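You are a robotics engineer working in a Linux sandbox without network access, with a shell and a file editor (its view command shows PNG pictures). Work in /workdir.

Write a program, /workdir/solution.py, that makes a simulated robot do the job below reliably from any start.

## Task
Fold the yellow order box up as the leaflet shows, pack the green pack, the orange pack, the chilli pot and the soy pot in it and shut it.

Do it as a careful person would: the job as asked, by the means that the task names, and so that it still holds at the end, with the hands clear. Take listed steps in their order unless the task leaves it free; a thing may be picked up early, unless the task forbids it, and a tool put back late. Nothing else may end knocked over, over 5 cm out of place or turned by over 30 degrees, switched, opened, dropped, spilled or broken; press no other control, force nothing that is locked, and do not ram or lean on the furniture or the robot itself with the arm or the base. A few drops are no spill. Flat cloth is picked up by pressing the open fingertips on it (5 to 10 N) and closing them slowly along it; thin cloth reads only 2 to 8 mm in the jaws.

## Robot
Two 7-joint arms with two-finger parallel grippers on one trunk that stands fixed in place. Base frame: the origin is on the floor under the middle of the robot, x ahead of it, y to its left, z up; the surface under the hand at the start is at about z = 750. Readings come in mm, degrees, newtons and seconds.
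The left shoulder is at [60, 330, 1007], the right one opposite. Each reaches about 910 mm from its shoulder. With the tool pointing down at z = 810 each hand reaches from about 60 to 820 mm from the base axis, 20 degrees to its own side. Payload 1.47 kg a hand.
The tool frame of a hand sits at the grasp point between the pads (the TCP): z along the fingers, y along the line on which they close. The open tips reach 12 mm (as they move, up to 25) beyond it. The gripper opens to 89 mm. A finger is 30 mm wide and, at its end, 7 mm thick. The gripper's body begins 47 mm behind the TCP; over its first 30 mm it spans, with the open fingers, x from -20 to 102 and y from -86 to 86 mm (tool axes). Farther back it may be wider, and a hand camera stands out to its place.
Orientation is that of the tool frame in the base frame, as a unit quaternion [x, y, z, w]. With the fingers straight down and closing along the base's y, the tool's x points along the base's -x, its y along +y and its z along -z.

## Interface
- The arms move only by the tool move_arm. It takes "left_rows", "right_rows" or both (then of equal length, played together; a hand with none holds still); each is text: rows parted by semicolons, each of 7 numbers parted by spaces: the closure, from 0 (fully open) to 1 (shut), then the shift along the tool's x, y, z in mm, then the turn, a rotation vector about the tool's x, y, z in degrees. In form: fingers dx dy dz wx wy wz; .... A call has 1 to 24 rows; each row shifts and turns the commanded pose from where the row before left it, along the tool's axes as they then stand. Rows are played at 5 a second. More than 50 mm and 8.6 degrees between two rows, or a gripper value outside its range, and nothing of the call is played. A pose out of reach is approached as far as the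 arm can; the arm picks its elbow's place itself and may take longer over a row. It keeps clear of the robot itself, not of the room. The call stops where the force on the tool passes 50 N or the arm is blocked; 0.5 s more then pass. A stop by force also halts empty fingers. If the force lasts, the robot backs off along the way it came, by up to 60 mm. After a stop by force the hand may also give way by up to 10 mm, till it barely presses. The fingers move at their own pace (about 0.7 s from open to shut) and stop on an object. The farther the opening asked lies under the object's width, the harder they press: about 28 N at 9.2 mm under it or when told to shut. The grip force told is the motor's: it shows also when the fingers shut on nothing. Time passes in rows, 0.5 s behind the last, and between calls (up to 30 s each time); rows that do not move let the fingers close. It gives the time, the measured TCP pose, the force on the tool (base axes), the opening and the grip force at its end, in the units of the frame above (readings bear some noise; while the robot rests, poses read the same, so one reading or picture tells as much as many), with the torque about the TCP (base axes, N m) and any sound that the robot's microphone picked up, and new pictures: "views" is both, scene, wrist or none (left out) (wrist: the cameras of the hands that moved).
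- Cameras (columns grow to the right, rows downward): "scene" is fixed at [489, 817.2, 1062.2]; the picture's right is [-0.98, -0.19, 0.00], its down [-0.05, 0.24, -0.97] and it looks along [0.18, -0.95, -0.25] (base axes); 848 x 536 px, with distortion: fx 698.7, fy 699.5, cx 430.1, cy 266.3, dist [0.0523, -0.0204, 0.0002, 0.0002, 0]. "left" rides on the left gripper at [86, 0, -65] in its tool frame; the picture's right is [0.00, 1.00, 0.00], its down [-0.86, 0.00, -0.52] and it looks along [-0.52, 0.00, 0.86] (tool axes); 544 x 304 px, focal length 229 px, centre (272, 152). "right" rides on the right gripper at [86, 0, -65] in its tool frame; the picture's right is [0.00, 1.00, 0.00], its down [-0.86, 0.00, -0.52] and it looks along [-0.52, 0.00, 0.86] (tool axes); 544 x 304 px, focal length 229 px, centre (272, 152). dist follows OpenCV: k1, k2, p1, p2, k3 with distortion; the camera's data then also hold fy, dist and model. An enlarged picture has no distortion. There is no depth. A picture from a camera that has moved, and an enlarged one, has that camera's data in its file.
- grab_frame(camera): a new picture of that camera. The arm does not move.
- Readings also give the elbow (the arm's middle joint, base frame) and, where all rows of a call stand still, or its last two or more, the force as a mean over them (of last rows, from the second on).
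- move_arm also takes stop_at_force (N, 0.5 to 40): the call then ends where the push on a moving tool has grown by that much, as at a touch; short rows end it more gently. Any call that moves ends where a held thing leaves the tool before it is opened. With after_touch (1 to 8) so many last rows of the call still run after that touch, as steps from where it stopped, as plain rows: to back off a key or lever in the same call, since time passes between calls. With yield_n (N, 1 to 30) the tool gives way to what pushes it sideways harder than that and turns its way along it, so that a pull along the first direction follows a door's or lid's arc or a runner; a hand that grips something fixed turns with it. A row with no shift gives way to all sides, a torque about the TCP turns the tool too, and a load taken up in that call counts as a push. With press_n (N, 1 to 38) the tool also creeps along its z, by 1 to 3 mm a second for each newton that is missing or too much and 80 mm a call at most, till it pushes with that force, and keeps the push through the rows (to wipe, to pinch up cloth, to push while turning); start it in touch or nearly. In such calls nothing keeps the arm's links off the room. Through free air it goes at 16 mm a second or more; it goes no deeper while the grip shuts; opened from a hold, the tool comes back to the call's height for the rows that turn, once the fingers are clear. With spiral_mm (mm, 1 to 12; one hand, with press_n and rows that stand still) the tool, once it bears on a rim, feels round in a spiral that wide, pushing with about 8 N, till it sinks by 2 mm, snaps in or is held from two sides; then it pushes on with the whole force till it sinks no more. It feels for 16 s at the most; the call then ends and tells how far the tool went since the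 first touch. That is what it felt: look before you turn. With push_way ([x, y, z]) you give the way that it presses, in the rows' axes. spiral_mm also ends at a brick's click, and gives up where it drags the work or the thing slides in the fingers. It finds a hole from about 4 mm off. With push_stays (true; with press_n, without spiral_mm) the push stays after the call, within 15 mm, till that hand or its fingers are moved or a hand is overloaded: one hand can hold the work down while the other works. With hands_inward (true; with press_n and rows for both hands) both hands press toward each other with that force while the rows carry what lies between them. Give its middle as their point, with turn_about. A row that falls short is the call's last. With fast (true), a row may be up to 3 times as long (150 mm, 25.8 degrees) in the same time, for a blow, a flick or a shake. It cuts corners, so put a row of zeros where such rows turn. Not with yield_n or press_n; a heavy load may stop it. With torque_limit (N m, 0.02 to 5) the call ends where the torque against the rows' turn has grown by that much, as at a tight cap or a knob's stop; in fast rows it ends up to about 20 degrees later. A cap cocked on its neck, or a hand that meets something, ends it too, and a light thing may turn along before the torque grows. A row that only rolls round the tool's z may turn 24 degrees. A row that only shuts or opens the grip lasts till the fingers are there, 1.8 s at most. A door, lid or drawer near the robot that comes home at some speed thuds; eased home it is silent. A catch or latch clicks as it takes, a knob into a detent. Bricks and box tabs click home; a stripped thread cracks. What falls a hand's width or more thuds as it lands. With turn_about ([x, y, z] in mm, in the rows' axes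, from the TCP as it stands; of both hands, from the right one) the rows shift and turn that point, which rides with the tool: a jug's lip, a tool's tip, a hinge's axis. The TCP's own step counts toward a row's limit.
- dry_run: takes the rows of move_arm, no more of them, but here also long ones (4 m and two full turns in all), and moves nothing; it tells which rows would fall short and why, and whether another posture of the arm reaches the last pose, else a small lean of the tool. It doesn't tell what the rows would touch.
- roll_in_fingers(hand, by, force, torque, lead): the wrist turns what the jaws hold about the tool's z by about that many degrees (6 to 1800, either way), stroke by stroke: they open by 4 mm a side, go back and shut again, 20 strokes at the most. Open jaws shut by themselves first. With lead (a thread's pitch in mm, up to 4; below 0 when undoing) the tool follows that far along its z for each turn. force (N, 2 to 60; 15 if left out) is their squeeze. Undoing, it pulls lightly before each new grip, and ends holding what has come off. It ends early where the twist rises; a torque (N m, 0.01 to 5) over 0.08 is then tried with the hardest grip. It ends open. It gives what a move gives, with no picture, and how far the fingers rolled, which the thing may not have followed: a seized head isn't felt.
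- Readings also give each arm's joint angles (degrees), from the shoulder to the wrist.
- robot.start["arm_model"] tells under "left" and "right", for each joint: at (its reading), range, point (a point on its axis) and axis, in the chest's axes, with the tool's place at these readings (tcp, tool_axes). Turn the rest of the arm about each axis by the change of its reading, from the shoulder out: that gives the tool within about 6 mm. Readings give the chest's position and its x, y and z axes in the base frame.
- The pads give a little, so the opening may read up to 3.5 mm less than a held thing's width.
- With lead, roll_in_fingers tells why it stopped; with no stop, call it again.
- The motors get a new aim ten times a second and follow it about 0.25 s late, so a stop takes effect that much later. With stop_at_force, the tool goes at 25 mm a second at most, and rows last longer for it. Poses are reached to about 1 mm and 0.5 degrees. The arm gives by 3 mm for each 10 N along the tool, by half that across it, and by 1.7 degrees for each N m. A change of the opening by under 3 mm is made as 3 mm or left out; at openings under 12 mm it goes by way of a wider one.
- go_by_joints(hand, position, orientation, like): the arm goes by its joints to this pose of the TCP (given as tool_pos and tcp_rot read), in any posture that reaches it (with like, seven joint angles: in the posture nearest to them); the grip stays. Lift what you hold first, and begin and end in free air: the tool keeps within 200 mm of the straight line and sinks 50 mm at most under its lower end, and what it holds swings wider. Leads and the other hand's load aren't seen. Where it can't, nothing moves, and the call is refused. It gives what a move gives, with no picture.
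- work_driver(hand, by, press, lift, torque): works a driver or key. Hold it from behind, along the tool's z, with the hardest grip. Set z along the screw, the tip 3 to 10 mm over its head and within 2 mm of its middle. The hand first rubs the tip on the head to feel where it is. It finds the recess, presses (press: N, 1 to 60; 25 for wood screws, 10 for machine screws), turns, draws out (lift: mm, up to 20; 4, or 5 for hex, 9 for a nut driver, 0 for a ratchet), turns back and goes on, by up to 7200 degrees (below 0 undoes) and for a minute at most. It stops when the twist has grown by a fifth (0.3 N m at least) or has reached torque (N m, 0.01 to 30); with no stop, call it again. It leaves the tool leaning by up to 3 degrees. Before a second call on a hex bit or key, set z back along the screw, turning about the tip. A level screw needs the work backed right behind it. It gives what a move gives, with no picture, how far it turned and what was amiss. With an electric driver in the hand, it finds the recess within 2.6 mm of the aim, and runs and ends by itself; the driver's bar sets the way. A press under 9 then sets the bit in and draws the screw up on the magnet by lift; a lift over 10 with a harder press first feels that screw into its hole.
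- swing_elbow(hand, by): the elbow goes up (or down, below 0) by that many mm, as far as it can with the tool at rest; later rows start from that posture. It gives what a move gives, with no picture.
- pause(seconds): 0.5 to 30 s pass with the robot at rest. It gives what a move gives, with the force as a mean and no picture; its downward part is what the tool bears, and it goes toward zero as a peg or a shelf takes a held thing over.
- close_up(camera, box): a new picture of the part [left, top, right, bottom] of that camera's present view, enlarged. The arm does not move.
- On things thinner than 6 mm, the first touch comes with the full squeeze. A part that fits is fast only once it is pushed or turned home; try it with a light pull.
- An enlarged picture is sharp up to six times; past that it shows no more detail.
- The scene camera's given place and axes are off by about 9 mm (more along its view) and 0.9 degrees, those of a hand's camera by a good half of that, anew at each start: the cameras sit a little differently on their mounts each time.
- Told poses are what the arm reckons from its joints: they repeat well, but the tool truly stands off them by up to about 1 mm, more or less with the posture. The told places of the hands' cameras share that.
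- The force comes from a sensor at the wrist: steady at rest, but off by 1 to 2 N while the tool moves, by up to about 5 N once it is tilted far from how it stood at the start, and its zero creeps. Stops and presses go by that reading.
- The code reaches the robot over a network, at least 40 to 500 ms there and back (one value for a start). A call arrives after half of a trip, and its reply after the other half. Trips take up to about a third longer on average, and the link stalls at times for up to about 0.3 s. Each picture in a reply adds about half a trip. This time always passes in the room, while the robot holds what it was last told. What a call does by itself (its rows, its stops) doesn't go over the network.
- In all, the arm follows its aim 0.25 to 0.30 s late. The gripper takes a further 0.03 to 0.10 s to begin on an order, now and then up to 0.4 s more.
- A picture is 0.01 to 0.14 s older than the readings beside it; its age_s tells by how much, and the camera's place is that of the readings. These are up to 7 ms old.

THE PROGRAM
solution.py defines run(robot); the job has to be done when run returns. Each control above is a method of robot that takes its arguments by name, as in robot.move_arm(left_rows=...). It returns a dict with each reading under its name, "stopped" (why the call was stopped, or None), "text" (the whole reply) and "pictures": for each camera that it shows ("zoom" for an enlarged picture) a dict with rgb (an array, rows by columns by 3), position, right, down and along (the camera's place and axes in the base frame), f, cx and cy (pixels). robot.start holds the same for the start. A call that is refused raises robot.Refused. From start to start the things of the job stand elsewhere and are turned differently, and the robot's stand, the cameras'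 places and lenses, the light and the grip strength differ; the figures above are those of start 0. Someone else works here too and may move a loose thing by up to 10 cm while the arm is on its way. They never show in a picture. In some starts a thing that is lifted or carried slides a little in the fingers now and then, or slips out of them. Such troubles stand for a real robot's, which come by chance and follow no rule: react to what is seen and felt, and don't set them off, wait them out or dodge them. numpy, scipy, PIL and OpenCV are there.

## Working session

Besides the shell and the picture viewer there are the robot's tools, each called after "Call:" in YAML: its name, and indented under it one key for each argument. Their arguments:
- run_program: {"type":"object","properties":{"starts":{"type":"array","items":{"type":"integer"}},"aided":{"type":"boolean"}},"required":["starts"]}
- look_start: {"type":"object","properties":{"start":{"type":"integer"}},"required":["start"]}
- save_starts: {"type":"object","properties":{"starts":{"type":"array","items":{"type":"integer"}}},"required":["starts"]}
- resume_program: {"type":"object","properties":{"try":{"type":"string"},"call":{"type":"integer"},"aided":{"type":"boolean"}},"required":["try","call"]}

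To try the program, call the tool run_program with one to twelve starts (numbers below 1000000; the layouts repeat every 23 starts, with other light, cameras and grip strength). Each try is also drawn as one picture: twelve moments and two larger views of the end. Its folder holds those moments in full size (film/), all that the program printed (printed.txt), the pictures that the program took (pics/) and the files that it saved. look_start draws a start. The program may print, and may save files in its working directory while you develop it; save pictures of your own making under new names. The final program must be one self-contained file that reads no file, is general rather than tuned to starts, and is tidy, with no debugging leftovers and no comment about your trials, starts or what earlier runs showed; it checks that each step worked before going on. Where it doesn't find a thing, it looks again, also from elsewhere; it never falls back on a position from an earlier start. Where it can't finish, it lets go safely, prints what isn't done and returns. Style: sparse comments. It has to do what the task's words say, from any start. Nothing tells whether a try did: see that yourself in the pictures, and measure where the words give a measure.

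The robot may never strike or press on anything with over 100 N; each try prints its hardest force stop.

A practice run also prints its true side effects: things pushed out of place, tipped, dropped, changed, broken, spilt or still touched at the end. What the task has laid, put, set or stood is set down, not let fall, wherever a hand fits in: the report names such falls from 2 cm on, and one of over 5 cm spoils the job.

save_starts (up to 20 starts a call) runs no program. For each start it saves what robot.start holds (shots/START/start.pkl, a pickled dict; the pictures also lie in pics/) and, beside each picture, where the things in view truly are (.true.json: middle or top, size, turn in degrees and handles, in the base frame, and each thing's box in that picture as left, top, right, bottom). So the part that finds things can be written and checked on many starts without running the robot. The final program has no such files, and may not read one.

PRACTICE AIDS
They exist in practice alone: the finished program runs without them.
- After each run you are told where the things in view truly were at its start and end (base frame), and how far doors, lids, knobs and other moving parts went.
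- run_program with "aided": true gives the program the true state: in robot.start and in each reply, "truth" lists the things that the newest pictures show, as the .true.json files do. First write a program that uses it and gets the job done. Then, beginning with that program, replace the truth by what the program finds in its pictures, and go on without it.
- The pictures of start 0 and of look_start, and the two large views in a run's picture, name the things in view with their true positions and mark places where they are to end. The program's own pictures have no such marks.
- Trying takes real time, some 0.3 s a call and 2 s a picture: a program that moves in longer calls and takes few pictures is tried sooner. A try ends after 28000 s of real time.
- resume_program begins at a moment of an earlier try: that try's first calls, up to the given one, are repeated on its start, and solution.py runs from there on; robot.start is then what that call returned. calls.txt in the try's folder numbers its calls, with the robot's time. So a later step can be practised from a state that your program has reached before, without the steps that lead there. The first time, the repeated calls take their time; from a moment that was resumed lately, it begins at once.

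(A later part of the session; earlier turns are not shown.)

Call:
run_program:
  starts: [139,140,146,148,151,154,155,156,157,159,160]

```text
start 139: the program ran to its end; ended at 1142 s after 411 calls; force stops 0; side effects: none; picture: runs/057_start139/film.png
truly, at the start (base frame, mm): yellow order box middle [465.0, -111.0, 751.0], turned -67.0 degrees; green pack middle [431.0, 215.0, 764.0], turned -92.0 degrees; yellow order box inside top [469.0, -109.0, 752.0], turned -67.0 degrees; orange pack middle [448.0, -406.0, 764.0], turned -82.0 degrees; chilli pot middle [585.0, 243.0, 764.0], turned -112.0 degrees; soy pot middle [564.0, -361.0, 764.0], turned -86.0 degrees; yellow order box left inner wall middle [391.0, 62.0, 751.0], turned to 0.0 degrees (shut 90.0, open 0.0); yellow order box left wall top middle [403.0, 34.0, 751.0], turned to 0.0 degrees (shut 90.0, open 0.0); yellow order box left outer wall middle [415.0, 6.0, 751.0], turned to -0.0 degrees (shut 90.0, open 0.0); yellow order box left front ear middle [339.0, -32.0, 751.0], turned to -0.0 degrees (shut 90.0, open 0.0); yellow order box left back ear middle [496.0, 35.0, 751.0], turned to 0.0 degrees (shut 90.0, open 0.0); yellow order box right front ear middle [434.0, -256.0, 751.0], turned to -0.0 degrees (shut 90.0, open 0.0); yellow order box front wall middle [385.0, -145.0, 751.0], turned to 0.0 degrees (shut 90.0, open 0.0); yellow order box right outer wall middle [515.0, -228.0, 751.0], turned to -0.0 degrees (shut 90.0, open 0.0); yellow order box right wall top middle [527.0, -256.0, 751.0], turned to 0.0 degrees (shut 90.0, open 0.0); yellow order box left lid wing middle [582.0, 60.0, 751.0], turned to 0.0 degrees (shut 90.0, open 0.0)
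truly, at the end (base frame, mm): yellow order box right wall top middle [487.0, -114.0, 808.0], turned to 86.8 degrees (shut 90.0, open 0.0); yellow order box left wall top middle [489.0, 79.0, 808.0], turned to 95.6 degrees (shut 90.0, open 0.0); yellow order box right outer wall middle [487.0, -116.0, 780.0], turned to 89.5 degrees (shut 90.0, open 0.0); yellow order box right lid wing middle [486.0, -106.0, 785.0], turned to 95.1 degrees (shut 90.0, open 0.0); yellow order box left outer wall middle [489.0, 81.0, 780.0], turned to 89.6 degrees (shut 90.0, open 0.0); yellow order box left lid wing middle [487.0, 68.0, 785.0], turned to 103.2 degrees (shut 90.0, open 0.0); yellow order box right inner wall middle [487.0, -111.0, 780.0], turned to 92.5 degrees (shut 90.0, open 0.0); yellow order box left inner wall middle [489.0, 76.0, 780.0], turned to 83.6 degrees (shut 90.0, open 0.0); yellow order box lid middle [488.0, -18.0, 806.0], turned to 90.9 degrees (shut 90.0, open 0.0); yellow order box back wall middle [546.0, -18.0, 780.0], turned to 91.1 degrees (shut 90.0, open 0.0); yellow order box front wall middle [429.0, -17.0, 779.0], turned to 89.3 degrees (shut 90.0, open 0.0); box leaflet middle [885.0, -77.0, 883.0], turned -95.0 degrees
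truly, parts that move: yellow order box left inner wall turns from 90 (shut) to 0 (open) degrees: 0 at the start, 0 to 101.4 on the way, 83.6 at the end; yellow order box left wall top turns from 90 (shut) to 0 (open) degrees: 0 at the start, 0 to 103.6 on the way, 95.6 at the end; yellow order box left outer wall turns from 90 (shut) to 0 (open) degrees: -0 at the start, -0 to 90.4 on the way, 89.6 at the end; yellow order box left front ear turns from 90 (shut) to 0 (open) degrees: -0 at the start, -0.1 to 159.3 on the way, 89.5 at the end; yellow order box left back ear turns from 90 (shut) to 0 (open) degrees: 0 at the start, -50.8 to 147.2 on the way, 89.5 at the end; yellow order box right front ear turns from 90 (shut) to 0 (open) degrees: -0 at the start, -0 to 159.9 on the way, 89.5 at the end; yellow order box front wall turns from 90 (shut) to 0 (open) degrees: 0 at the start, 0 to 135.5 on the way, 89.3 at the end; yellow order box right outer wall turns from 90 (shut) to 0 (open) degrees: -0 at the start, -0 to 90.4 on the way, 89.5 at the end
The box is folded, packed and shut.

start 140: the program ran to its end; ended at 1098 s after 390 calls; force stops 0; side effects: none; picture: runs/057_start140/film.png
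truly, at the start (base frame, mm): yellow order box middle [578.0, 7.0, 751.0], turned -72.0 degrees; green pack middle [574.0, 370.0, 764.0], turned -93.0 degrees; yellow order box inside top [581.0, 9.0, 752.0], turned -72.0 degrees; orange pack middle [572.0, -253.0, 764.0], turned -82.0 degrees; chilli pot middle [687.0, 326.0, 764.0], turned -64.0 degrees; soy pot middle [707.0, -308.0, 764.0], turned -113.0 degrees; yellow order box left front ear middle [458.0, 96.0, 751.0], turned to -0.0 degrees (shut 90.0, open 0.0); yellow order box left inner wall middle [518.0, 186.0, 751.0], turned to 0.0 degrees (shut 90.0, open 0.0); yellow order box left wall top middle [528.0, 157.0, 751.0], turned to 0.0 degrees (shut 90.0, open 0.0); yellow order box left outer wall middle [538.0, 128.0, 751.0], turned to -0.0 degrees (shut 90.0, open 0.0); yellow order box left back ear middle [620.0, 150.0, 751.0], turned to 0.0 degrees (shut 90.0, open 0.0); yellow order box front wall middle [495.0, -20.0, 751.0], turned to 0.0 degrees (shut 90.0, open 0.0); yellow order box right front ear middle [535.0, -135.0, 751.0], turned to -0.0 degrees (shut 90.0, open 0.0); yellow order box back wall middle [660.0, 35.0, 751.0], turned to -0.0 degrees (shut 90.0, open 0.0); yellow order box left lid wing middle [709.0, 168.0, 751.0], turned to 0.0 degrees (shut 90.0, open 0.0); yellow order box right outer wall middle [617.0, -113.0, 751.0], turned to -0.0 degrees (shut 90.0, open 0.0)
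truly, at the end (base frame, mm): yellow order box right wall top middle [545.0, -57.0, 808.0], turned to 86.2 degrees (shut 90.0, open 0.0); yellow order box left wall top middle [549.0, 135.0, 808.0], turned to 95.5 degrees (shut 90.0, open 0.0); yellow order box right outer wall middle [545.0, -59.0, 780.0], turned to 89.5 degrees (shut 90.0, open 0.0); yellow order box right lid wing middle [544.0, -47.0, 785.0], turned to 101.4 degrees (shut 90.0, open 0.0); yellow order box left outer wall middle [549.0, 138.0, 780.0], turned to 89.6 degrees (shut 90.0, open 0.0); yellow order box right inner wall middle [545.0, -54.0, 780.0], turned to 93.1 degrees (shut 90.0, open 0.0); yellow order box left lid wing middle [547.0, 124.0, 785.0], turned to 103.2 degrees (shut 90.0, open 0.0); yellow order box left inner wall middle [549.0, 132.0, 780.0], turned to 83.7 degrees (shut 90.0, open 0.0); yellow order box left front ear middle [516.0, 136.0, 778.0], turned to 89.5 degrees (shut 90.0, open 0.0); yellow order box lid middle [547.0, 39.0, 806.0], turned to 90.8 degrees (shut 90.0, open 0.0); yellow order box back wall middle [605.0, 38.0, 780.0], turned to 91.3 degrees (shut 90.0, open 0.0); yellow order box front wall middle [488.0, 40.0, 779.0], turned to 89.1 degrees (shut 90.0, open 0.0); yellow order box tuck flap middle [490.0, 40.0, 778.0], turned to 88.8 degrees (shut 90.0, open 0.0)
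truly, parts that move: yellow order box left front ear turns from 90 (shut) to 0 (open) degrees: -0 at the start, -0 to 158.1 on the way, 89.5 at the end; yellow order box left inner wall turns from 90 (shut) to 0 (open) degrees: 0 at the start, 0 to 103.4 on the way, 83.7 at the end; yellow order box left wall top turns from 90 (shut) to 0 (open) degrees: 0 at the start, 0 to 103.1 on the way, 95.5 at the end; yellow order box left outer wall turns from 90 (shut) to 0 (open) degrees: -0 at the start, -0 to 90.4 on the way, 89.6 at the end; yellow order box left back ear turns from 90 (shut) to 0 (open) degrees: 0 at the start, -59.7 to 148 on the way, 89.5 at the end; yellow order box front wall turns from 90 (shut) to 0 (open) degrees: 0 at the start, 0 to 134.9 on the way, 89.1 at the end; yellow order box right front ear turns from 90 (shut) to 0 (open) degrees: -0 at the start, -0 to 159.9 on the way, 89.5 at the end; yellow order box back wall turns from 90 (shut) to 0 (open) degrees: -0 at the start, -0 to 162.2 on the way, 91.3 at the end
The box is folded, packed and shut.

start 146: the program ran to its end; ended at 1095 s after 421 calls; force stops 0; side effects: none; picture: runs/057_start146/film.png
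truly, at the start (base frame, mm): yellow order box middle [388.0, 69.0, 751.0], turned -88.0 degrees; green pack middle [367.0, 392.0, 764.0], turned -78.0 degrees; yellow order box inside top [392.0, 69.0, 752.0], turned -88.0 degrees; orange pack middle [420.0, -227.0, 764.0], turned -80.0 degrees; chilli pot middle [528.0, 388.0, 764.0], turned -76.0 degrees; soy pot middle [508.0, -259.0, 764.0], turned -109.0 degrees; yellow order box right inner wall middle [395.0, -119.0, 751.0], turned to 0.0 degrees (shut 90.0, open 0.0); yellow order box right wall top middle [394.0, -89.0, 751.0], turned to 0.0 degrees (shut 90.0, open 0.0); yellow order box right back ear middle [478.0, -49.0, 751.0], turned to 0.0 degrees (shut 90.0, open 0.0); yellow order box right outer wall middle [393.0, -58.0, 751.0], turned to -0.0 degrees (shut 90.0, open 0.0); yellow order box right lid wing middle [567.0, -35.0, 751.0], turned to 0.0 degrees (shut 90.0, open 0.0); yellow order box right front ear middle [307.0, -57.0, 751.0], turned to -0.0 degrees (shut 90.0, open 0.0); yellow order box left inner wall middle [380.0, 257.0, 751.0], turned to 0.0 degrees (shut 90.0, open 0.0); yellow order box left wall top middle [381.0, 226.0, 751.0], turned to 0.0 degrees (shut 90.0, open 0.0); yellow order box back wall middle [475.0, 72.0, 751.0], turned to -0.0 degrees (shut 90.0, open 0.0); yellow order box left outer wall middle [382.0, 195.0, 751.0], turned to -0.0 degrees (shut 90.0, open 0.0)
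truly, at the end (base frame, mm): yellow order box left wall top middle [486.0, 160.0, 808.0], turned to 90.2 degrees (shut 90.0, open 0.0); yellow order box right wall top middle [483.0, -33.0, 808.0], turned to 87.2 degrees (shut 90.0, open 0.0); yellow order box left outer wall middle [486.0, 162.0, 780.0], turned to 89.5 degrees (shut 90.0, open 0.0); yellow order box right outer wall middle [483.0, -35.0, 780.0], turned to 89.5 degrees (shut 90.0, open 0.0); yellow order box right lid wing middle [482.0, -24.0, 785.0], turned to 94.9 degrees (shut 90.0, open 0.0); yellow order box left lid wing middle [485.0, 149.0, 785.0], turned to 103.2 degrees (shut 90.0, open 0.0); yellow order box left inner wall middle [486.0, 157.0, 780.0], turned to 89.1 degrees (shut 90.0, open 0.0); yellow order box right inner wall middle [483.0, -30.0, 780.0], turned to 92.1 degrees (shut 90.0, open 0.0); yellow order box lid middle [485.0, 64.0, 806.0], turned to 90.9 degrees (shut 90.0, open 0.0); yellow order box back wall middle [543.0, 63.0, 780.0], turned to 91.2 degrees (shut 90.0, open 0.0); yellow order box front wall middle [426.0, 65.0, 779.0], turned to 89.2 degrees (shut 90.0, open 0.0); box leaflet middle [858.0, 81.0, 883.0], turned -86.0 degrees
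truly, parts that move: yellow order box right inner wall turns from 90 (shut) to 0 (open) degrees: 0 at the start, -0.1 to 115.7 on the way, 92.1 at the end; yellow order box right wall top turns from 90 (shut) to 0 (open) degrees: 0 at the start, -0.4 to 88.6 on the way, 87.2 at the end; yellow order box right back ear turns from 90 (shut) to 0 (open) degrees: 0 at the start, -61.3 to 149 on the way, 89.5 at the end; yellow order box right outer wall turns from 90 (shut) to 0 (open) degrees: -0 at the start, -0 to 90.4 on the way, 89.5 at the end; yellow order box right lid wing turns from 90 (shut) to 0 (open) degrees: 0 at the start, 0 to 172 on the way, 94.9 at the end; yellow order box right front ear turns from 90 (shut) to 0 (open) degrees: -0 at the start, -0 to 157 on the way, 89.5 at the end; yellow order box left inner wall turns from 90 (shut) to 0 (open) degrees: 0 at the start, 0 to 89.2 on the way, 89.1 at the end; yellow order box left wall top turns from 90 (shut) to 0 (open) degrees: 0 at the start, 0 to 102.9 on the way, 90.2 at the end
The box is folded, packed and shut.

start 148: the program ran to its end; ended at 1139 s after 413 calls; force stops 0; side effects: none; picture: runs/057_start148/film.png
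truly, at the start (base frame, mm): yellow order box middle [545.0, -35.0, 751.0], turned -52.0 degrees; green pack middle [527.0, 304.0, 764.0], turned -87.0 degrees; yellow order box inside top [548.0, -33.0, 752.0], turned -52.0 degrees; orange pack middle [540.0, -308.0, 764.0], turned -81.0 degrees; chilli pot middle [665.0, 292.0, 764.0], turned -94.0 degrees; soy pot middle [690.0, -356.0, 764.0], turned -83.0 degrees; yellow order box right front ear middle [552.0, -184.0, 751.0], turned to -0.0 degrees (shut 90.0, open 0.0); yellow order box right wall top middle [642.0, -160.0, 751.0], turned to 0.0 degrees (shut 90.0, open 0.0); yellow order box right outer wall middle [623.0, -136.0, 751.0], turned to -0.0 degrees (shut 90.0, open 0.0); yellow order box right inner wall middle [660.0, -184.0, 751.0], turned to 0.0 degrees (shut 90.0, open 0.0); yellow order box left inner wall middle [430.0, 113.0, 751.0], turned to 0.0 degrees (shut 90.0, open 0.0); yellow order box left wall top middle [448.0, 89.0, 751.0], turned to 0.0 degrees (shut 90.0, open 0.0); yellow order box front wall middle [477.0, -88.0, 751.0], turned to 0.0 degrees (shut 90.0, open 0.0); yellow order box left outer wall middle [467.0, 65.0, 751.0], turned to -0.0 degrees (shut 90.0, open 0.0); yellow order box left back ear middle [538.0, 113.0, 751.0], turned to 0.0 degrees (shut 90.0, open 0.0); yellow order box right back ear middle [687.0, -79.0, 751.0], turned to 0.0 degrees (shut 90.0, open 0.0)
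truly, at the end (base frame, mm): yellow order box right wall top middle [480.0, -111.0, 808.0], turned to 87.1 degrees (shut 90.0, open 0.0); yellow order box left wall top middle [485.0, 82.0, 808.0], turned to 92.7 degrees (shut 90.0, open 0.0); yellow order box right outer wall middle [479.0, -113.0, 780.0], turned to 89.5 degrees (shut 90.0, open 0.0); yellow order box right lid wing middle [479.0, -102.0, 785.0], turned to 95.6 degrees (shut 90.0, open 0.0); yellow order box left outer wall middle [485.0, 84.0, 780.0], turned to 89.6 degrees (shut 90.0, open 0.0); yellow order box right inner wall middle [480.0, -108.0, 780.0], turned to 92.1 degrees (shut 90.0, open 0.0); yellow order box left lid wing middle [484.0, 70.0, 785.0], turned to 103.2 degrees (shut 90.0, open 0.0); yellow order box left inner wall middle [485.0, 79.0, 780.0], turned to 87.4 degrees (shut 90.0, open 0.0); yellow order box lid middle [482.0, -15.0, 806.0], turned to 90.9 degrees (shut 90.0, open 0.0); yellow order box back wall middle [540.0, -16.0, 780.0], turned to 91.1 degrees (shut 90.0, open 0.0); yellow order box front wall middle [423.0, -13.0, 779.0], turned to 89.3 degrees (shut 90.0, open 0.0); yellow order box tuck flap middle [426.0, -13.0, 778.0], turned to 88.6 degrees (shut 90.0, open 0.0)
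truly, parts that move: yellow order box right front ear turns from 90 (shut) to 0 (open) degrees: -0 at the start, -0.1 to 158.2 on the way, 89.5 at the end; yellow order box right wall top turns from 90 (shut) to 0 (open) degrees: 0 at the start, -0.2 to 88.7 on the way, 87.1 at the end; yellow order box right outer wall turns from 90 (shut) to 0 (open) degrees: -0 at the start, -0 to 90.4 on the way, 89.5 at the end; yellow order box right inner wall turns from 90 (shut) to 0 (open) degrees: 0 at the start, -0.1 to 120.5 on the way, 92.1 at the end; yellow order box left inner wall turns from 90 (shut) to 0 (open) degrees: 0 at the start, 0 to 105.5 on the way, 87.4 at the end; yellow order box left wall top turns from 90 (shut) to 0 (open) degrees: 0 at the start, 0 to 103.6 on the way, 92.7 at the end; yellow order box front wall turns from 90 (shut) to 0 (open) degrees: 0 at the start, 0 to 135.7 on the way, 89.3 at the end; yellow order box left outer wall turns from 90 (shut) to 0 (open) degrees: -0 at the start, -0 to 90.4 on the way, 89.6 at the end
The box is folded, packed and shut.

start 151: the program ran to its end; ended at 1120 s after 430 calls; force stops 0; side effects: none; picture: runs/057_start151/film.png
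truly, at the start (base frame, mm): yellow order box middle [567.0, 32.0, 751.0], turned -98.0 degrees; green pack middle [517.0, 317.0, 764.0], turned -77.0 degrees; yellow order box inside top [571.0, 32.0, 752.0], turned -98.0 degrees; orange pack middle [537.0, -335.0, 764.0], turned -116.0 degrees; chilli pot middle [674.0, 298.0, 764.0], turned -80.0 degrees; soy pot middle [646.0, -359.0, 764.0], turned -61.0 degrees; yellow order box right front ear middle [465.0, -75.0, 751.0], turned to -0.0 degrees (shut 90.0, open 0.0); yellow order box right inner wall middle [539.0, -154.0, 751.0], turned to 0.0 degrees (shut 90.0, open 0.0); yellow order box right wall top middle [544.0, -124.0, 751.0], turned to 0.0 degrees (shut 90.0, open 0.0); yellow order box right outer wall middle [548.0, -93.0, 751.0], turned to -0.0 degrees (shut 90.0, open 0.0); yellow order box right back ear middle [634.0, -101.0, 751.0], turned to 0.0 degrees (shut 90.0, open 0.0); yellow order box front wall middle [481.0, 45.0, 751.0], turned to 0.0 degrees (shut 90.0, open 0.0); yellow order box left front ear middle [501.0, 165.0, 751.0], turned to -0.0 degrees (shut 90.0, open 0.0); yellow order box left outer wall middle [586.0, 158.0, 751.0], turned to -0.0 degrees (shut 90.0, open 0.0); yellow order box left wall top middle [590.0, 189.0, 751.0], turned to 0.0 degrees (shut 90.0, open 0.0); yellow order box back wall middle [653.0, 20.0, 751.0], turned to -0.0 degrees (shut 90.0, open 0.0)
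truly, at the end (base frame, mm): yellow order box left wall top middle [487.0, 73.0, 808.0], turned to 88.5 degrees (shut 90.0, open 0.0); yellow order box right wall top middle [490.0, -119.0, 808.0], turned to 87.2 degrees (shut 90.0, open 0.0); yellow order box left outer wall middle [487.0, 76.0, 780.0], turned to 89.5 degrees (shut 90.0, open 0.0); yellow order box left lid wing middle [486.0, 62.0, 785.0], turned to 103.2 degrees (shut 90.0, open 0.0); yellow order box right outer wall middle [490.0, -122.0, 780.0], turned to 89.5 degrees (shut 90.0, open 0.0); yellow order box right lid wing middle [489.0, -111.0, 785.0], turned to 94.7 degrees (shut 90.0, open 0.0); yellow order box left inner wall middle [487.0, 70.0, 780.0], turned to 90.7 degrees (shut 90.0, open 0.0); yellow order box right inner wall middle [490.0, -116.0, 780.0], turned to 92.1 degrees (shut 90.0, open 0.0); yellow order box lid middle [489.0, -23.0, 806.0], turned to 91.4 degrees (shut 90.0, open 0.0); yellow order box back wall middle [546.0, -22.0, 780.0], turned to 90.7 degrees (shut 90.0, open 0.0); yellow order box front wall middle [429.0, -24.0, 779.0], turned to 89.3 degrees (shut 90.0, open 0.0)
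truly, parts that move: yellow order box right front ear turns from 90 (shut) to 0 (open) degrees: -0 at the start, -0 to 157.1 on the way, 89.5 at the end; yellow order box right inner wall turns from 90 (shut) to 0 (open) degrees: 0 at the start, -0.4 to 119.1 on the way, 92.1 at the end; yellow order box right wall top turns from 90 (shut) to 0 (open) degrees: 0 at the start, -0.3 to 88.5 on the way, 87.2 at the end; yellow order box right outer wall turns from 90 (shut) to 0 (open) degrees: -0 at the start, -0.1 to 90.4 on the way, 89.5 at the end; yellow order box right back ear turns from 90 (shut) to 0 (open) degrees: 0 at the start, -54 to 148.2 on the way, 89.5 at the end; yellow order box front wall turns from 90 (shut) to 0 (open) degrees: 0 at the start, 0 to 135 on the way, 89.3 at the end; yellow order box left front ear turns from 90 (shut) to 0 (open) degrees: -0 at the start, -0 to 159.5 on the way, 89.5 at the end; yellow order box left outer wall turns from 90 (shut) to 0 (open) degrees: -0 at the start, -0 to 90.4 on the way, 89.5 at the end
The soy pot slipped out of the fingers.
The box is folded, packed and shut.

start 154: the program ran to its end; ended at 1391 s after 453 calls; force stops 0; side effects: none; picture: runs/057_start154/film.png
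truly, at the start (base frame, mm): yellow order box middle [590.0, -24.0, 751.0], turned -124.0 degrees; green pack middle [600.0, 264.0, 764.0], turned -64.0 degrees; yellow order box inside top [594.0, -27.0, 752.0], turned -124.0 degrees; orange pack middle [607.0, -394.0, 764.0], turned -101.0 degrees; chilli pot middle [692.0, 256.0, 764.0], turned -91.0 degrees; soy pot middle [705.0, -406.0, 764.0], turned -98.0 degrees; yellow order box right inner wall middle [485.0, -180.0, 751.0], turned to 0.0 degrees (shut 90.0, open 0.0); yellow order box right wall top middle [502.0, -155.0, 751.0], turned to 0.0 degrees (shut 90.0, open 0.0); yellow order box right outer wall middle [519.0, -130.0, 751.0], turned to -0.0 degrees (shut 90.0, open 0.0); yellow order box right back ear middle [593.0, -173.0, 751.0], turned to 0.0 degrees (shut 90.0, open 0.0); yellow order box right front ear middle [451.0, -77.0, 751.0], turned to -0.0 degrees (shut 90.0, open 0.0); yellow order box right lid wing middle [673.0, -215.0, 751.0], turned to 0.0 degrees (shut 90.0, open 0.0); yellow order box back wall middle [663.0, -73.0, 751.0], turned to -0.0 degrees (shut 90.0, open 0.0); yellow order box lid middle [734.0, -121.0, 751.0], turned to -0.0 degrees (shut 90.0, open 0.0); yellow order box front wall middle [519.0, 24.0, 751.0], turned to 0.0 degrees (shut 90.0, open 0.0); yellow order box tuck flap middle [802.0, -168.0, 751.0], turned to -0.0 degrees (shut 90.0, open 0.0)
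truly, at the end (base frame, mm): yellow order box left wall top middle [538.0, 73.0, 808.0], turned to 88.6 degrees (shut 90.0, open 0.0); yellow order box right wall top middle [526.0, -119.0, 808.0], turned to 94.9 degrees (shut 90.0, open 0.0); yellow order box left outer wall middle [538.0, 75.0, 780.0], turned to 89.5 degrees (shut 90.0, open 0.0); yellow order box right outer wall middle [525.0, -122.0, 780.0], turned to 89.6 degrees (shut 90.0, open 0.0); yellow order box right lid wing middle [525.0, -111.0, 785.0], turned to 96.1 degrees (shut 90.0, open 0.0); yellow order box left lid wing middle [536.0, 62.0, 785.0], turned to 103.2 degrees (shut 90.0, open 0.0); yellow order box left inner wall middle [537.0, 70.0, 780.0], turned to 90.7 degrees (shut 90.0, open 0.0); yellow order box right inner wall middle [526.0, -116.0, 780.0], turned to 84.4 degrees (shut 90.0, open 0.0); yellow order box lid middle [532.0, -23.0, 806.0], turned to 91.0 degrees (shut 90.0, open 0.0); yellow order box back wall middle [589.0, -27.0, 780.0], turned to 91.0 degrees (shut 90.0, open 0.0); yellow order box front wall middle [473.0, -20.0, 779.0], turned to 89.3 degrees (shut 90.0, open 0.0); yellow order box tuck flap middle [475.0, -20.0, 778.0], turned to 88.5 degrees (shut 90.0, open 0.0)
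truly, parts that move: yellow order box right inner wall turns from 90 (shut) to 0 (open) degrees: 0 at the start, -0.2 to 104.3 on the way, 84.4 at the end; yellow order box right wall top turns from 90 (shut) to 0 (open) degrees: 0 at the start, -0.3 to 102.2 on the way, 94.9 at the end; yellow order box right outer wall turns from 90 (shut) to 0 (open) degrees: -0 at the start, -0 to 90.4 on the way, 89.6 at the end; yellow order box right back ear turns from 90 (shut) to 0 (open) degrees: 0 at the start, -66.8 to 147.6 on the way, 89.5 at the end; yellow order box right front ear turns from 90 (shut) to 0 (open) degrees: -0 at the start, -0.1 to 161 on the way, 89.5 at the end; yellow order box right lid wing turns from 90 (shut) to 0 (open) degrees: 0 at the start, 0 to 172 on the way, 96.1 at the end; yellow order box back wall turns from 90 (shut) to 0 (open) degrees: -0 at the start, -0 to 163.8 on the way, 91 at the end; yellow order box lid turns from 90 (shut) to 0 (open) degrees: -0 at the start, -3.7 to 91 on the way, 91 at the end
The green pack slipped out of the fingers.
The box is folded, packed and shut.

start 155: the program ran to its end; ended at 1066 s after 421 calls; force stops 0; side effects: none; picture: runs/057_start155/film.png
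truly, at the start (base frame, mm): yellow order box middle [446.0, -88.0, 751.0], turned -54.0 degrees; green pack middle [423.0, 210.0, 764.0], turned -98.0 degrees; yellow order box inside top [449.0, -86.0, 752.0], turned -54.0 degrees; orange pack middle [433.0, -429.0, 764.0], turned -97.0 degrees; chilli pot middle [581.0, 218.0, 764.0], turned -96.0 degrees; soy pot middle [584.0, -457.0, 764.0], turned -80.0 degrees; yellow order box left back ear middle [444.0, 61.0, 751.0], turned to 0.0 degrees (shut 90.0, open 0.0); yellow order box left lid wing middle [522.0, 105.0, 751.0], turned to 0.0 degrees (shut 90.0, open 0.0); yellow order box left inner wall middle [336.0, 64.0, 751.0], turned to 0.0 degrees (shut 90.0, open 0.0); yellow order box left wall top middle [353.0, 40.0, 751.0], turned to 0.0 degrees (shut 90.0, open 0.0); yellow order box left outer wall middle [371.0, 15.0, 751.0], turned to -0.0 degrees (shut 90.0, open 0.0); yellow order box right front ear middle [448.0, -237.0, 751.0], turned to -0.0 degrees (shut 90.0, open 0.0); yellow order box front wall middle [375.0, -139.0, 751.0], turned to 0.0 degrees (shut 90.0, open 0.0); yellow order box back wall middle [516.0, -37.0, 751.0], turned to -0.0 degrees (shut 90.0, open 0.0); yellow order box lid middle [586.0, 13.0, 751.0], turned to -0.0 degrees (shut 90.0, open 0.0); yellow order box right outer wall middle [520.0, -191.0, 751.0], turned to -0.0 degrees (shut 90.0, open 0.0)
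truly, at the end (base frame, mm): yellow order box right wall top middle [496.0, -105.0, 808.0], turned to 87.5 degrees (shut 90.0, open 0.0); yellow order box left wall top middle [479.0, 87.0, 808.0], turned to 93.7 degrees (shut 90.0, open 0.0); yellow order box right outer wall middle [496.0, -107.0, 780.0], turned to 89.5 degrees (shut 90.0, open 0.0); yellow order box right lid wing middle [494.0, -97.0, 785.0], turned to 94.7 degrees (shut 90.0, open 0.0); yellow order box left outer wall middle [478.0, 89.0, 780.0], turned to 89.6 degrees (shut 90.0, open 0.0); yellow order box right inner wall middle [496.0, -102.0, 780.0], turned to 91.7 degrees (shut 90.0, open 0.0); yellow order box left lid wing middle [478.0, 75.0, 785.0], turned to 103.2 degrees (shut 90.0, open 0.0); yellow order box left inner wall middle [479.0, 84.0, 780.0], turned to 86.3 degrees (shut 90.0, open 0.0); yellow order box left front ear middle [446.0, 83.0, 778.0], turned to 89.5 degrees (shut 90.0, open 0.0); yellow order box lid middle [487.0, -9.0, 806.0], turned to 90.9 degrees (shut 90.0, open 0.0); yellow order box back wall middle [545.0, -4.0, 780.0], turned to 91.1 degrees (shut 90.0, open 0.0); yellow order box front wall middle [429.0, -15.0, 779.0], turned to 89.3 degrees (shut 90.0, open 0.0); yellow order box tuck flap middle [431.0, -14.0, 778.0], turned to 88.6 degrees (shut 90.0, open 0.0); box leaflet middle [870.0, -91.0, 883.0], turned -83.0 degrees
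truly, parts that move: yellow order box left back ear turns from 90 (shut) to 0 (open) degrees: 0 at the start, -47.4 to 147.9 on the way, 89.5 at the end; yellow order box left lid wing turns from 90 (shut) to 0 (open) degrees: 0 at the start, 0 to 172 on the way, 103.2 at the end; yellow order box left inner wall turns from 90 (shut) to 0 (open) degrees: 0 at the start, 0 to 103 on the way, 86.3 at the end; yellow order box left wall top turns from 90 (shut) to 0 (open) degrees: 0 at the start, 0 to 103.5 on the way, 93.7 at the end; yellow order box left outer wall turns from 90 (shut) to 0 (open) degrees: -0 at the start, -0 to 90.4 on the way, 89.6 at the end; yellow order box right front ear turns from 90 (shut) to 0 (open) degrees: -0 at the start, -0 to 157.9 on the way, 89.5 at the end; yellow order box front wall turns from 90 (shut) to 0 (open) degrees: 0 at the start, 0 to 133.6 on the way, 89.3 at the end; yellow order box back wall turns from 90 (shut) to 0 (open) degrees: -0 at the start, -0 to 159.2 on the way, 91.1 at the end
The box is folded, packed and shut.

start 156: the program ran to its end; ended at 1055 s after 393 calls; force stops 0; side effects: none; picture: runs/057_start156/film.png
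truly, at the start (base frame, mm): yellow order box middle [574.0, -153.0, 751.0], turned -88.0 degrees; green pack middle [541.0, 204.0, 764.0], turned -86.0 degrees; yellow order box inside top [578.0, -153.0, 752.0], turned -88.0 degrees; orange pack middle [528.0, -431.0, 764.0], turned -101.0 degrees; chilli pot middle [645.0, 212.0, 764.0], turned -77.0 degrees; soy pot middle [687.0, -407.0, 764.0], turned -111.0 degrees; yellow order box right front ear middle [494.0, -278.0, 751.0], turned to -0.0 degrees (shut 90.0, open 0.0); yellow order box front wall middle [488.0, -156.0, 751.0], turned to 0.0 degrees (shut 90.0, open 0.0); yellow order box right outer wall middle [580.0, -280.0, 751.0], turned to -0.0 degrees (shut 90.0, open 0.0); yellow order box right wall top middle [581.0, -310.0, 751.0], turned to 0.0 degrees (shut 90.0, open 0.0); yellow order box left front ear middle [484.0, -35.0, 751.0], turned to -0.0 degrees (shut 90.0, open 0.0); yellow order box right inner wall middle [582.0, -341.0, 751.0], turned to 0.0 degrees (shut 90.0, open 0.0); yellow order box left inner wall middle [567.0, 35.0, 751.0], turned to 0.0 degrees (shut 90.0, open 0.0); yellow order box left wall top middle [568.0, 5.0, 751.0], turned to 0.0 degrees (shut 90.0, open 0.0); yellow order box left outer wall middle [569.0, -26.0, 751.0], turned to -0.0 degrees (shut 90.0, open 0.0); yellow order box right back ear middle [665.0, -271.0, 751.0], turned to 0.0 degrees (shut 90.0, open 0.0)
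truly, at the end (base frame, mm): yellow order box right wall top middle [497.0, -114.0, 808.0], turned to 86.1 degrees (shut 90.0, open 0.0); yellow order box left wall top middle [492.0, 79.0, 808.0], turned to 92.8 degrees (shut 90.0, open 0.0); yellow order box right outer wall middle [497.0, -116.0, 780.0], turned to 89.5 degrees (shut 90.0, open 0.0); yellow order box right lid wing middle [496.0, -103.0, 785.0], turned to 101.3 degrees (shut 90.0, open 0.0); yellow order box right inner wall middle [497.0, -111.0, 780.0], turned to 93.1 degrees (shut 90.0, open 0.0); yellow order box left outer wall middle [492.0, 81.0, 780.0], turned to 89.6 degrees (shut 90.0, open 0.0); yellow order box left lid wing middle [491.0, 68.0, 785.0], turned to 103.2 degrees (shut 90.0, open 0.0); yellow order box left inner wall middle [492.0, 76.0, 780.0], turned to 86.9 degrees (shut 90.0, open 0.0); yellow order box lid middle [495.0, -18.0, 806.0], turned to 91.0 degrees (shut 90.0, open 0.0); yellow order box back wall middle [553.0, -16.0, 780.0], turned to 91.1 degrees (shut 90.0, open 0.0); yellow order box front wall middle [436.0, -19.0, 779.0], turned to 89.3 degrees (shut 90.0, open 0.0)
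truly, parts that move: yellow order box right front ear turns from 90 (shut) to 0 (open) degrees: -0 at the start, -0.1 to 158.7 on the way, 89.5 at the end; yellow order box front wall turns from 90 (shut) to 0 (open) degrees: 0 at the start, 0 to 135.2 on the way, 89.3 at the end; yellow order box right outer wall turns from 90 (shut) to 0 (open) degrees: -0 at the start, -0.4 to 90.5 on the way, 89.5 at the end; yellow order box right wall top turns from 90 (shut) to 0 (open) degrees: 0 at the start, -0.3 to 88.8 on the way, 86.1 at the end; yellow order box left front ear turns from 90 (shut) to 0 (open) degrees: -0 at the start, -0.1 to 158.9 on the way, 89.5 at the end; yellow order box right inner wall turns from 90 (shut) to 0 (open) degrees: 0 at the start, -0.2 to 119.8 on the way, 93.1 at the end; yellow order box left inner wall turns from 90 (shut) to 0 (open) degrees: 0 at the start, 0 to 87.1 on the way, 86.9 at the end; yellow order box left wall top turns from 90 (shut) to 0 (open) degrees: 0 at the start, 0 to 103.4 on the way, 92.8 at the end
The box is folded, packed and shut.

start 157: the program ran to its end; ended at 738 s after 277 calls; force stops 0; side effects: none; picture: runs/057_start157/film.png
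truly, at the start (base frame, mm): yellow order box middle [620.0, -182.0, 751.0], turned -89.0 degrees; green pack middle [575.0, 209.0, 764.0], turned -76.0 degrees; yellow order box inside top [624.0, -182.0, 752.0], turned -89.0 degrees; orange pack middle [612.0, -455.0, 764.0], turned -99.0 degrees; chilli pot middle [718.0, 188.0, 764.0], turned -61.0 degrees; soy pot middle [729.0, -454.0, 764.0], turned -87.0 degrees; yellow order box right front ear middle [537.0, -306.0, 751.0], turned to -0.0 degrees (shut 90.0, open 0.0); yellow order box front wall middle [533.0, -184.0, 751.0], turned to 0.0 degrees (shut 90.0, open 0.0); yellow order box right outer wall middle [623.0, -309.0, 751.0], turned to -0.0 degrees (shut 90.0, open 0.0); yellow order box right wall top middle [624.0, -340.0, 751.0], turned to 0.0 degrees (shut 90.0, open 0.0); yellow order box right inner wall middle [624.0, -370.0, 751.0], turned to 0.0 degrees (shut 90.0, open 0.0); yellow order box right back ear middle [708.0, -302.0, 751.0], turned to 0.0 degrees (shut 90.0, open 0.0); yellow order box left front ear middle [532.0, -62.0, 751.0], turned to -0.0 degrees (shut 90.0, open 0.0); yellow order box back wall middle [707.0, -180.0, 751.0], turned to -0.0 degrees (shut 90.0, open 0.0); yellow order box left outer wall middle [617.0, -55.0, 751.0], turned to -0.0 degrees (shut 90.0, open 0.0); yellow order box left wall top middle [616.0, -24.0, 751.0], turned to 0.0 degrees (shut 90.0, open 0.0)
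truly, at the end (base frame, mm): yellow order box middle [536.0, -35.0, 751.0], turned -86.0 degrees; green pack middle [576.0, 345.0, 764.0], turned -75.0 degrees; yellow order box inside top [540.0, -35.0, 752.0], turned -86.0 degrees; orange pack middle [612.0, -455.0, 764.0], turned -99.0 degrees; chilli pot middle [719.0, 294.0, 764.0], turned -61.0 degrees; soy pot middle [729.0, -454.0, 764.0], turned -87.0 degrees; yellow order box left lid wing middle [591.0, 81.0, 867.0], turned to 0.0 degrees (shut 90.0, open 0.0); yellow order box right lid wing middle [606.0, -141.0, 867.0], turned to 3.2 degrees (shut 90.0, open 0.0); yellow order box tuck flap middle [602.0, -30.0, 948.0], turned to 0.5 degrees (shut 90.0, open 0.0); yellow order box right wall top middle [543.0, -131.0, 808.0], turned to 88.9 degrees (shut 90.0, open 0.0); yellow order box lid middle [599.0, -30.0, 865.0], turned to 0.7 degrees (shut 90.0, open 0.0); yellow order box left back ear middle [565.0, 77.0, 779.0], turned to 58.2 degrees (shut 90.0, open 0.0); yellow order box right back ear middle [577.0, -128.0, 779.0], turned to 89.5 degrees (shut 90.0, open 0.0); yellow order box left inner wall middle [522.0, 147.0, 771.0], turned to -0.8 degrees (shut 90.0, open 0.0); yellow order box right outer wall middle [543.0, -133.0, 780.0], turned to 89.6 degrees (shut 90.0, open 0.0); yellow order box right inner wall middle [543.0, -129.0, 780.0], turned to 91.6 degrees (shut 90.0, open 0.0)
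truly, parts that move: yellow order box right front ear turns from 90 (shut) to 0 (open) degrees: -0 at the start, -0.7 to 171.6 on the way, 89.5 at the end; yellow order box front wall turns from 90 (shut) to 0 (open) degrees: 0 at the start, 0 to 137.4 on the way, 91.1 at the end; yellow order box right outer wall turns from 90 (shut) to 0 (open) degrees: -0 at the start, -0 to 90.4 on the way, 89.6 at the end; yellow order box right wall top turns from 90 (shut) to 0 (open) degrees: 0 at the start, -0.3 to 100.2 on the way, 88.9 at the end; yellow order box right inner wall turns from 90 (shut) to 0 (open) degrees: 0 at the start, -0.4 to 92.4 on the way, 91.6 at the end; yellow order box right back ear turns from 90 (shut) to 0 (open) degrees: 0 at the start, -53.7 to 156.4 on the way, 89.5 at the end; yellow order box left front ear turns from 90 (shut) to 0 (open) degrees: -0 at the start, -0.7 to 145.8 on the way, 74.1 at the end; yellow order box back wall turns from 90 (shut) to 0 (open) degrees: -0 at the start, -0 to 160.3 on the way, 87.1 at the end
No click was heard from the left wall; a look will tell whether it stays up.
Stopped: a side wall does not stay up. Not done: rolling the side walls in; packing; folding the lid's flaps; shutting the lid.

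start 159: the program ran to its end; ended at 1265 s after 491 calls; force stops 0; side effects: none; picture: runs/057_start159/film.png
truly, at the start (base frame, mm): yellow order box middle [439.0, 115.0, 751.0], turned -92.0 degrees; green pack middle [419.0, 393.0, 764.0], turned -101.0 degrees; yellow order box inside top [443.0, 115.0, 752.0], turned -92.0 degrees; orange pack middle [437.0, -202.0, 764.0], turned -70.0 degrees; chilli pot middle [557.0, 396.0, 764.0], turned -79.0 degrees; soy pot middle [549.0, -250.0, 764.0], turned -69.0 degrees; yellow order box left inner wall middle [445.0, 303.0, 751.0], turned to 0.0 degrees (shut 90.0, open 0.0); yellow order box left wall top middle [444.0, 273.0, 751.0], turned to 0.0 degrees (shut 90.0, open 0.0); yellow order box left outer wall middle [443.0, 242.0, 751.0], turned to -0.0 degrees (shut 90.0, open 0.0); yellow order box left back ear middle [528.0, 234.0, 751.0], turned to 0.0 degrees (shut 90.0, open 0.0); yellow order box left front ear middle [357.0, 240.0, 751.0], turned to -0.0 degrees (shut 90.0, open 0.0); yellow order box left lid wing middle [617.0, 221.0, 751.0], turned to 0.0 degrees (shut 90.0, open 0.0); yellow order box back wall middle [526.0, 113.0, 751.0], turned to -0.0 degrees (shut 90.0, open 0.0); yellow order box right wall top middle [433.0, -42.0, 751.0], turned to 0.0 degrees (shut 90.0, open 0.0); yellow order box front wall middle [352.0, 118.0, 751.0], turned to 0.0 degrees (shut 90.0, open 0.0); yellow order box right outer wall middle [434.0, -12.0, 751.0], turned to -0.0 degrees (shut 90.0, open 0.0)
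truly, at the end (base frame, mm): yellow order box right wall top middle [479.0, -37.0, 808.0], turned to 87.0 degrees (shut 90.0, open 0.0); yellow order box left wall top middle [475.0, 156.0, 808.0], turned to 90.6 degrees (shut 90.0, open 0.0); yellow order box right outer wall middle [479.0, -39.0, 780.0], turned to 89.5 degrees (shut 90.0, open 0.0); yellow order box right lid wing middle [478.0, -29.0, 785.0], turned to 95.1 degrees (shut 90.0, open 0.0); yellow order box right inner wall middle [479.0, -34.0, 780.0], turned to 92.2 degrees (shut 90.0, open 0.0); yellow order box left outer wall middle [475.0, 158.0, 780.0], turned to 89.5 degrees (shut 90.0, open 0.0); yellow order box left lid wing middle [474.0, 144.0, 785.0], turned to 103.2 degrees (shut 90.0, open 0.0); yellow order box left inner wall middle [475.0, 153.0, 780.0], turned to 88.8 degrees (shut 90.0, open 0.0); yellow order box lid middle [478.0, 59.0, 806.0], turned to 91.2 degrees (shut 90.0, open 0.0); yellow order box back wall middle [535.0, 61.0, 780.0], turned to 90.9 degrees (shut 90.0, open 0.0); yellow order box front wall middle [418.0, 58.0, 779.0], turned to 89.3 degrees (shut 90.0, open 0.0); yellow order box tuck flap middle [421.0, 58.0, 778.0], turned to 88.3 degrees (shut 90.0, open 0.0); box leaflet middle [871.0, 87.0, 883.0], turned -83.0 degrees
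truly, parts that move: yellow order box left inner wall turns from 90 (shut) to 0 (open) degrees: 0 at the start, 0 to 104.6 on the way, 88.8 at the end; yellow order box left wall top turns from 90 (shut) to 0 (open) degrees: 0 at the start, 0 to 103.6 on the way, 90.6 at the end; yellow order box left outer wall turns from 90 (shut) to 0 (open) degrees: -0 at the start, -0 to 90.4 on the way, 89.5 at the end; yellow order box left back ear turns from 90 (shut) to 0 (open) degrees: 0 at the start, -61.9 to 148 on the way, 89.5 at the end; yellow order box left front ear turns from 90 (shut) to 0 (open) degrees: -0 at the start, -0 to 157 on the way, 89.5 at the end; yellow order box left lid wing turns from 90 (shut) to 0 (open) degrees: 0 at the start, 0 to 172 on the way, 103.2 at the end; yellow order box back wall turns from 90 (shut) to 0 (open) degrees: -0 at the start, -0 to 163.4 on the way, 90.9 at the end; yellow order box right wall top turns from 90 (shut) to 0 (open) degrees: 0 at the start, -0.3 to 88.7 on the way, 87 at the end
The chilli pot slipped out of the fingers.
The soy pot slipped out of the fingers.
The box is folded, packed and shut.

start 160: the program ran to its end; ended at 1148 s after 428 calls; force stops 0; side effects: none; picture: runs/057_start160/film.png
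truly, at the start (base frame, mm): yellow order box middle [463.0, -2.0, 751.0], turned -111.0 degrees; green pack middle [452.0, 323.0, 764.0], turned -84.0 degrees; yellow order box inside top [467.0, -3.0, 752.0], turned -111.0 degrees; orange pack middle [462.0, -267.0, 764.0], turned -111.0 degrees; chilli pot middle [570.0, 319.0, 764.0], turned -111.0 degrees; soy pot middle [554.0, -258.0, 764.0], turned -84.0 degrees; yellow order box right outer wall middle [419.0, -120.0, 751.0], turned to -0.0 degrees (shut 90.0, open 0.0); yellow order box right wall top middle [408.0, -149.0, 751.0], turned to 0.0 degrees (shut 90.0, open 0.0); yellow order box right back ear middle [501.0, -146.0, 751.0], turned to 0.0 degrees (shut 90.0, open 0.0); yellow order box right inner wall middle [397.0, -178.0, 751.0], turned to 0.0 degrees (shut 90.0, open 0.0); yellow order box right front ear middle [341.0, -86.0, 751.0], turned to -0.0 degrees (shut 90.0, open 0.0); yellow order box back wall middle [545.0, -32.0, 751.0], turned to -0.0 degrees (shut 90.0, open 0.0); yellow order box right lid wing middle [588.0, -167.0, 751.0], turned to 0.0 degrees (shut 90.0, open 0.0); yellow order box front wall middle [382.0, 29.0, 751.0], turned to 0.0 degrees (shut 90.0, open 0.0); yellow order box lid middle [625.0, -62.0, 751.0], turned to -0.0 degrees (shut 90.0, open 0.0); yellow order box left front ear middle [426.0, 142.0, 751.0], turned to -0.0 degrees (shut 90.0, open 0.0)
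truly, at the end (base frame, mm): yellow order box right wall top middle [489.0, -66.0, 808.0], turned to 86.5 degrees (shut 90.0, open 0.0); yellow order box left wall top middle [489.0, 127.0, 808.0], turned to 92.9 degrees (shut 90.0, open 0.0); yellow order box right outer wall middle [489.0, -68.0, 780.0], turned to 89.5 degrees (shut 90.0, open 0.0); yellow order box right lid wing middle [488.0, -57.0, 785.0], turned to 95.1 degrees (shut 90.0, open 0.0); yellow order box left outer wall middle [489.0, 129.0, 780.0], turned to 89.6 degrees (shut 90.0, open 0.0); yellow order box right inner wall middle [489.0, -63.0, 780.0], turned to 92.8 degrees (shut 90.0, open 0.0); yellow order box left lid wing middle [488.0, 116.0, 785.0], turned to 103.3 degrees (shut 90.0, open 0.0); yellow order box left inner wall middle [489.0, 125.0, 780.0], turned to 87.3 degrees (shut 90.0, open 0.0); yellow order box left front ear middle [456.0, 127.0, 778.0], turned to 89.5 degrees (shut 90.0, open 0.0); yellow order box lid middle [490.0, 31.0, 806.0], turned to 91.2 degrees (shut 90.0, open 0.0); yellow order box back wall middle [547.0, 31.0, 780.0], turned to 90.8 degrees (shut 90.0, open 0.0); yellow order box front wall middle [430.0, 31.0, 779.0], turned to 89.3 degrees (shut 90.0, open 0.0); yellow order box tuck flap middle [433.0, 31.0, 778.0], turned to 88.3 degrees (shut 90.0, open 0.0)
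truly, parts that move: yellow order box right outer wall turns from 90 (shut) to 0 (open) degrees: -0 at the start, -0.4 to 90.4 on the way, 89.5 at the end; yellow order box right wall top turns from 90 (shut) to 0 (open) degrees: 0 at the start, -0.3 to 87.9 on the way, 86.5 at the end; yellow order box right back ear turns from 90 (shut) to 0 (open) degrees: 0 at the start, -59.3 to 149.3 on the way, 89.5 at the end; yellow order box right inner wall turns from 90 (shut) to 0 (open) degrees: 0 at the start, -0.2 to 110.8 on the way, 92.8 at the end; yellow order box right front ear turns from 90 (shut) to 0 (open) degrees: -0 at the start, -0 to 158 on the way, 89.5 at the end; yellow order box back wall turns from 90 (shut) to 0 (open) degrees: -0 at the start, -0 to 162.5 on the way, 90.8 at the end; yellow order box right lid wing turns from 90 (shut) to 0 (open) degrees: 0 at the start, 0 to 172 on the way, 95.1 at the end; yellow order box front wall turns from 90 (shut) to 0 (open) degrees: 0 at the start, 0 to 134.7 on the way, 89.3 at the end
The box is folded, packed and shut.
```

```bash
cd /workdir; python3 - <<'E'
import glob,sys,cv2,numpy as np
T=[]
for d in sorted(glob.glob('/workdir/runs/057_*')):
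    if d.endswith('157'): continue
    L=sorted(glob.glob(d+'/pics/*_left.png'))
    r=np.hstack([cv2.imread(p)[140:304,190:360] for p in (L[-3],L[-1])]); cv2.putText(r,d.split('start')[1],(5,20),0,.6,(0,0,255),2); T.append(r)
T+= [T[0]*0]*2
cv2.imwrite('tmp/a.png',np.vstack([np.hstack(T[i:i+4]) for i in range(0,12,4)]))
L=[l.split() for l in open('runs/057_start157/calls.txt')]
print(' '.join('%s@%d'%(l[0],float(l[1])) for k,l in enumerate(L) if l[3]=='grab_frame' and L[k-1][3]!='grab_frame'))
d='runs/057_start157'
L=sorted(glob.glob(d+'/pics/*_left.png')); R=sorted(glob.glob(d+'/pics/*_right.png')); print([p[-13:] for p in L[-5:]])
cv2.imwrite('tmp/b.png',np.vstack([np.hstack([cv2.resize(cv2.imread(p)[70:304,170:380],None,fx=1.6,fy=1.6) for p in S[-4:]]) for S in (L,R)]))
E
```

```text
9@23 19@53 23@60 31@81 47@149 56@167 58@171 60@175 72@205 80@235 91@261 102@289 113@314 137@371 155@412 179@467 218@586 272@730 276@737
['/190_left.png', '/216_left.png', '/259_left.png', '/317_left.png', '/321_left.png']
```

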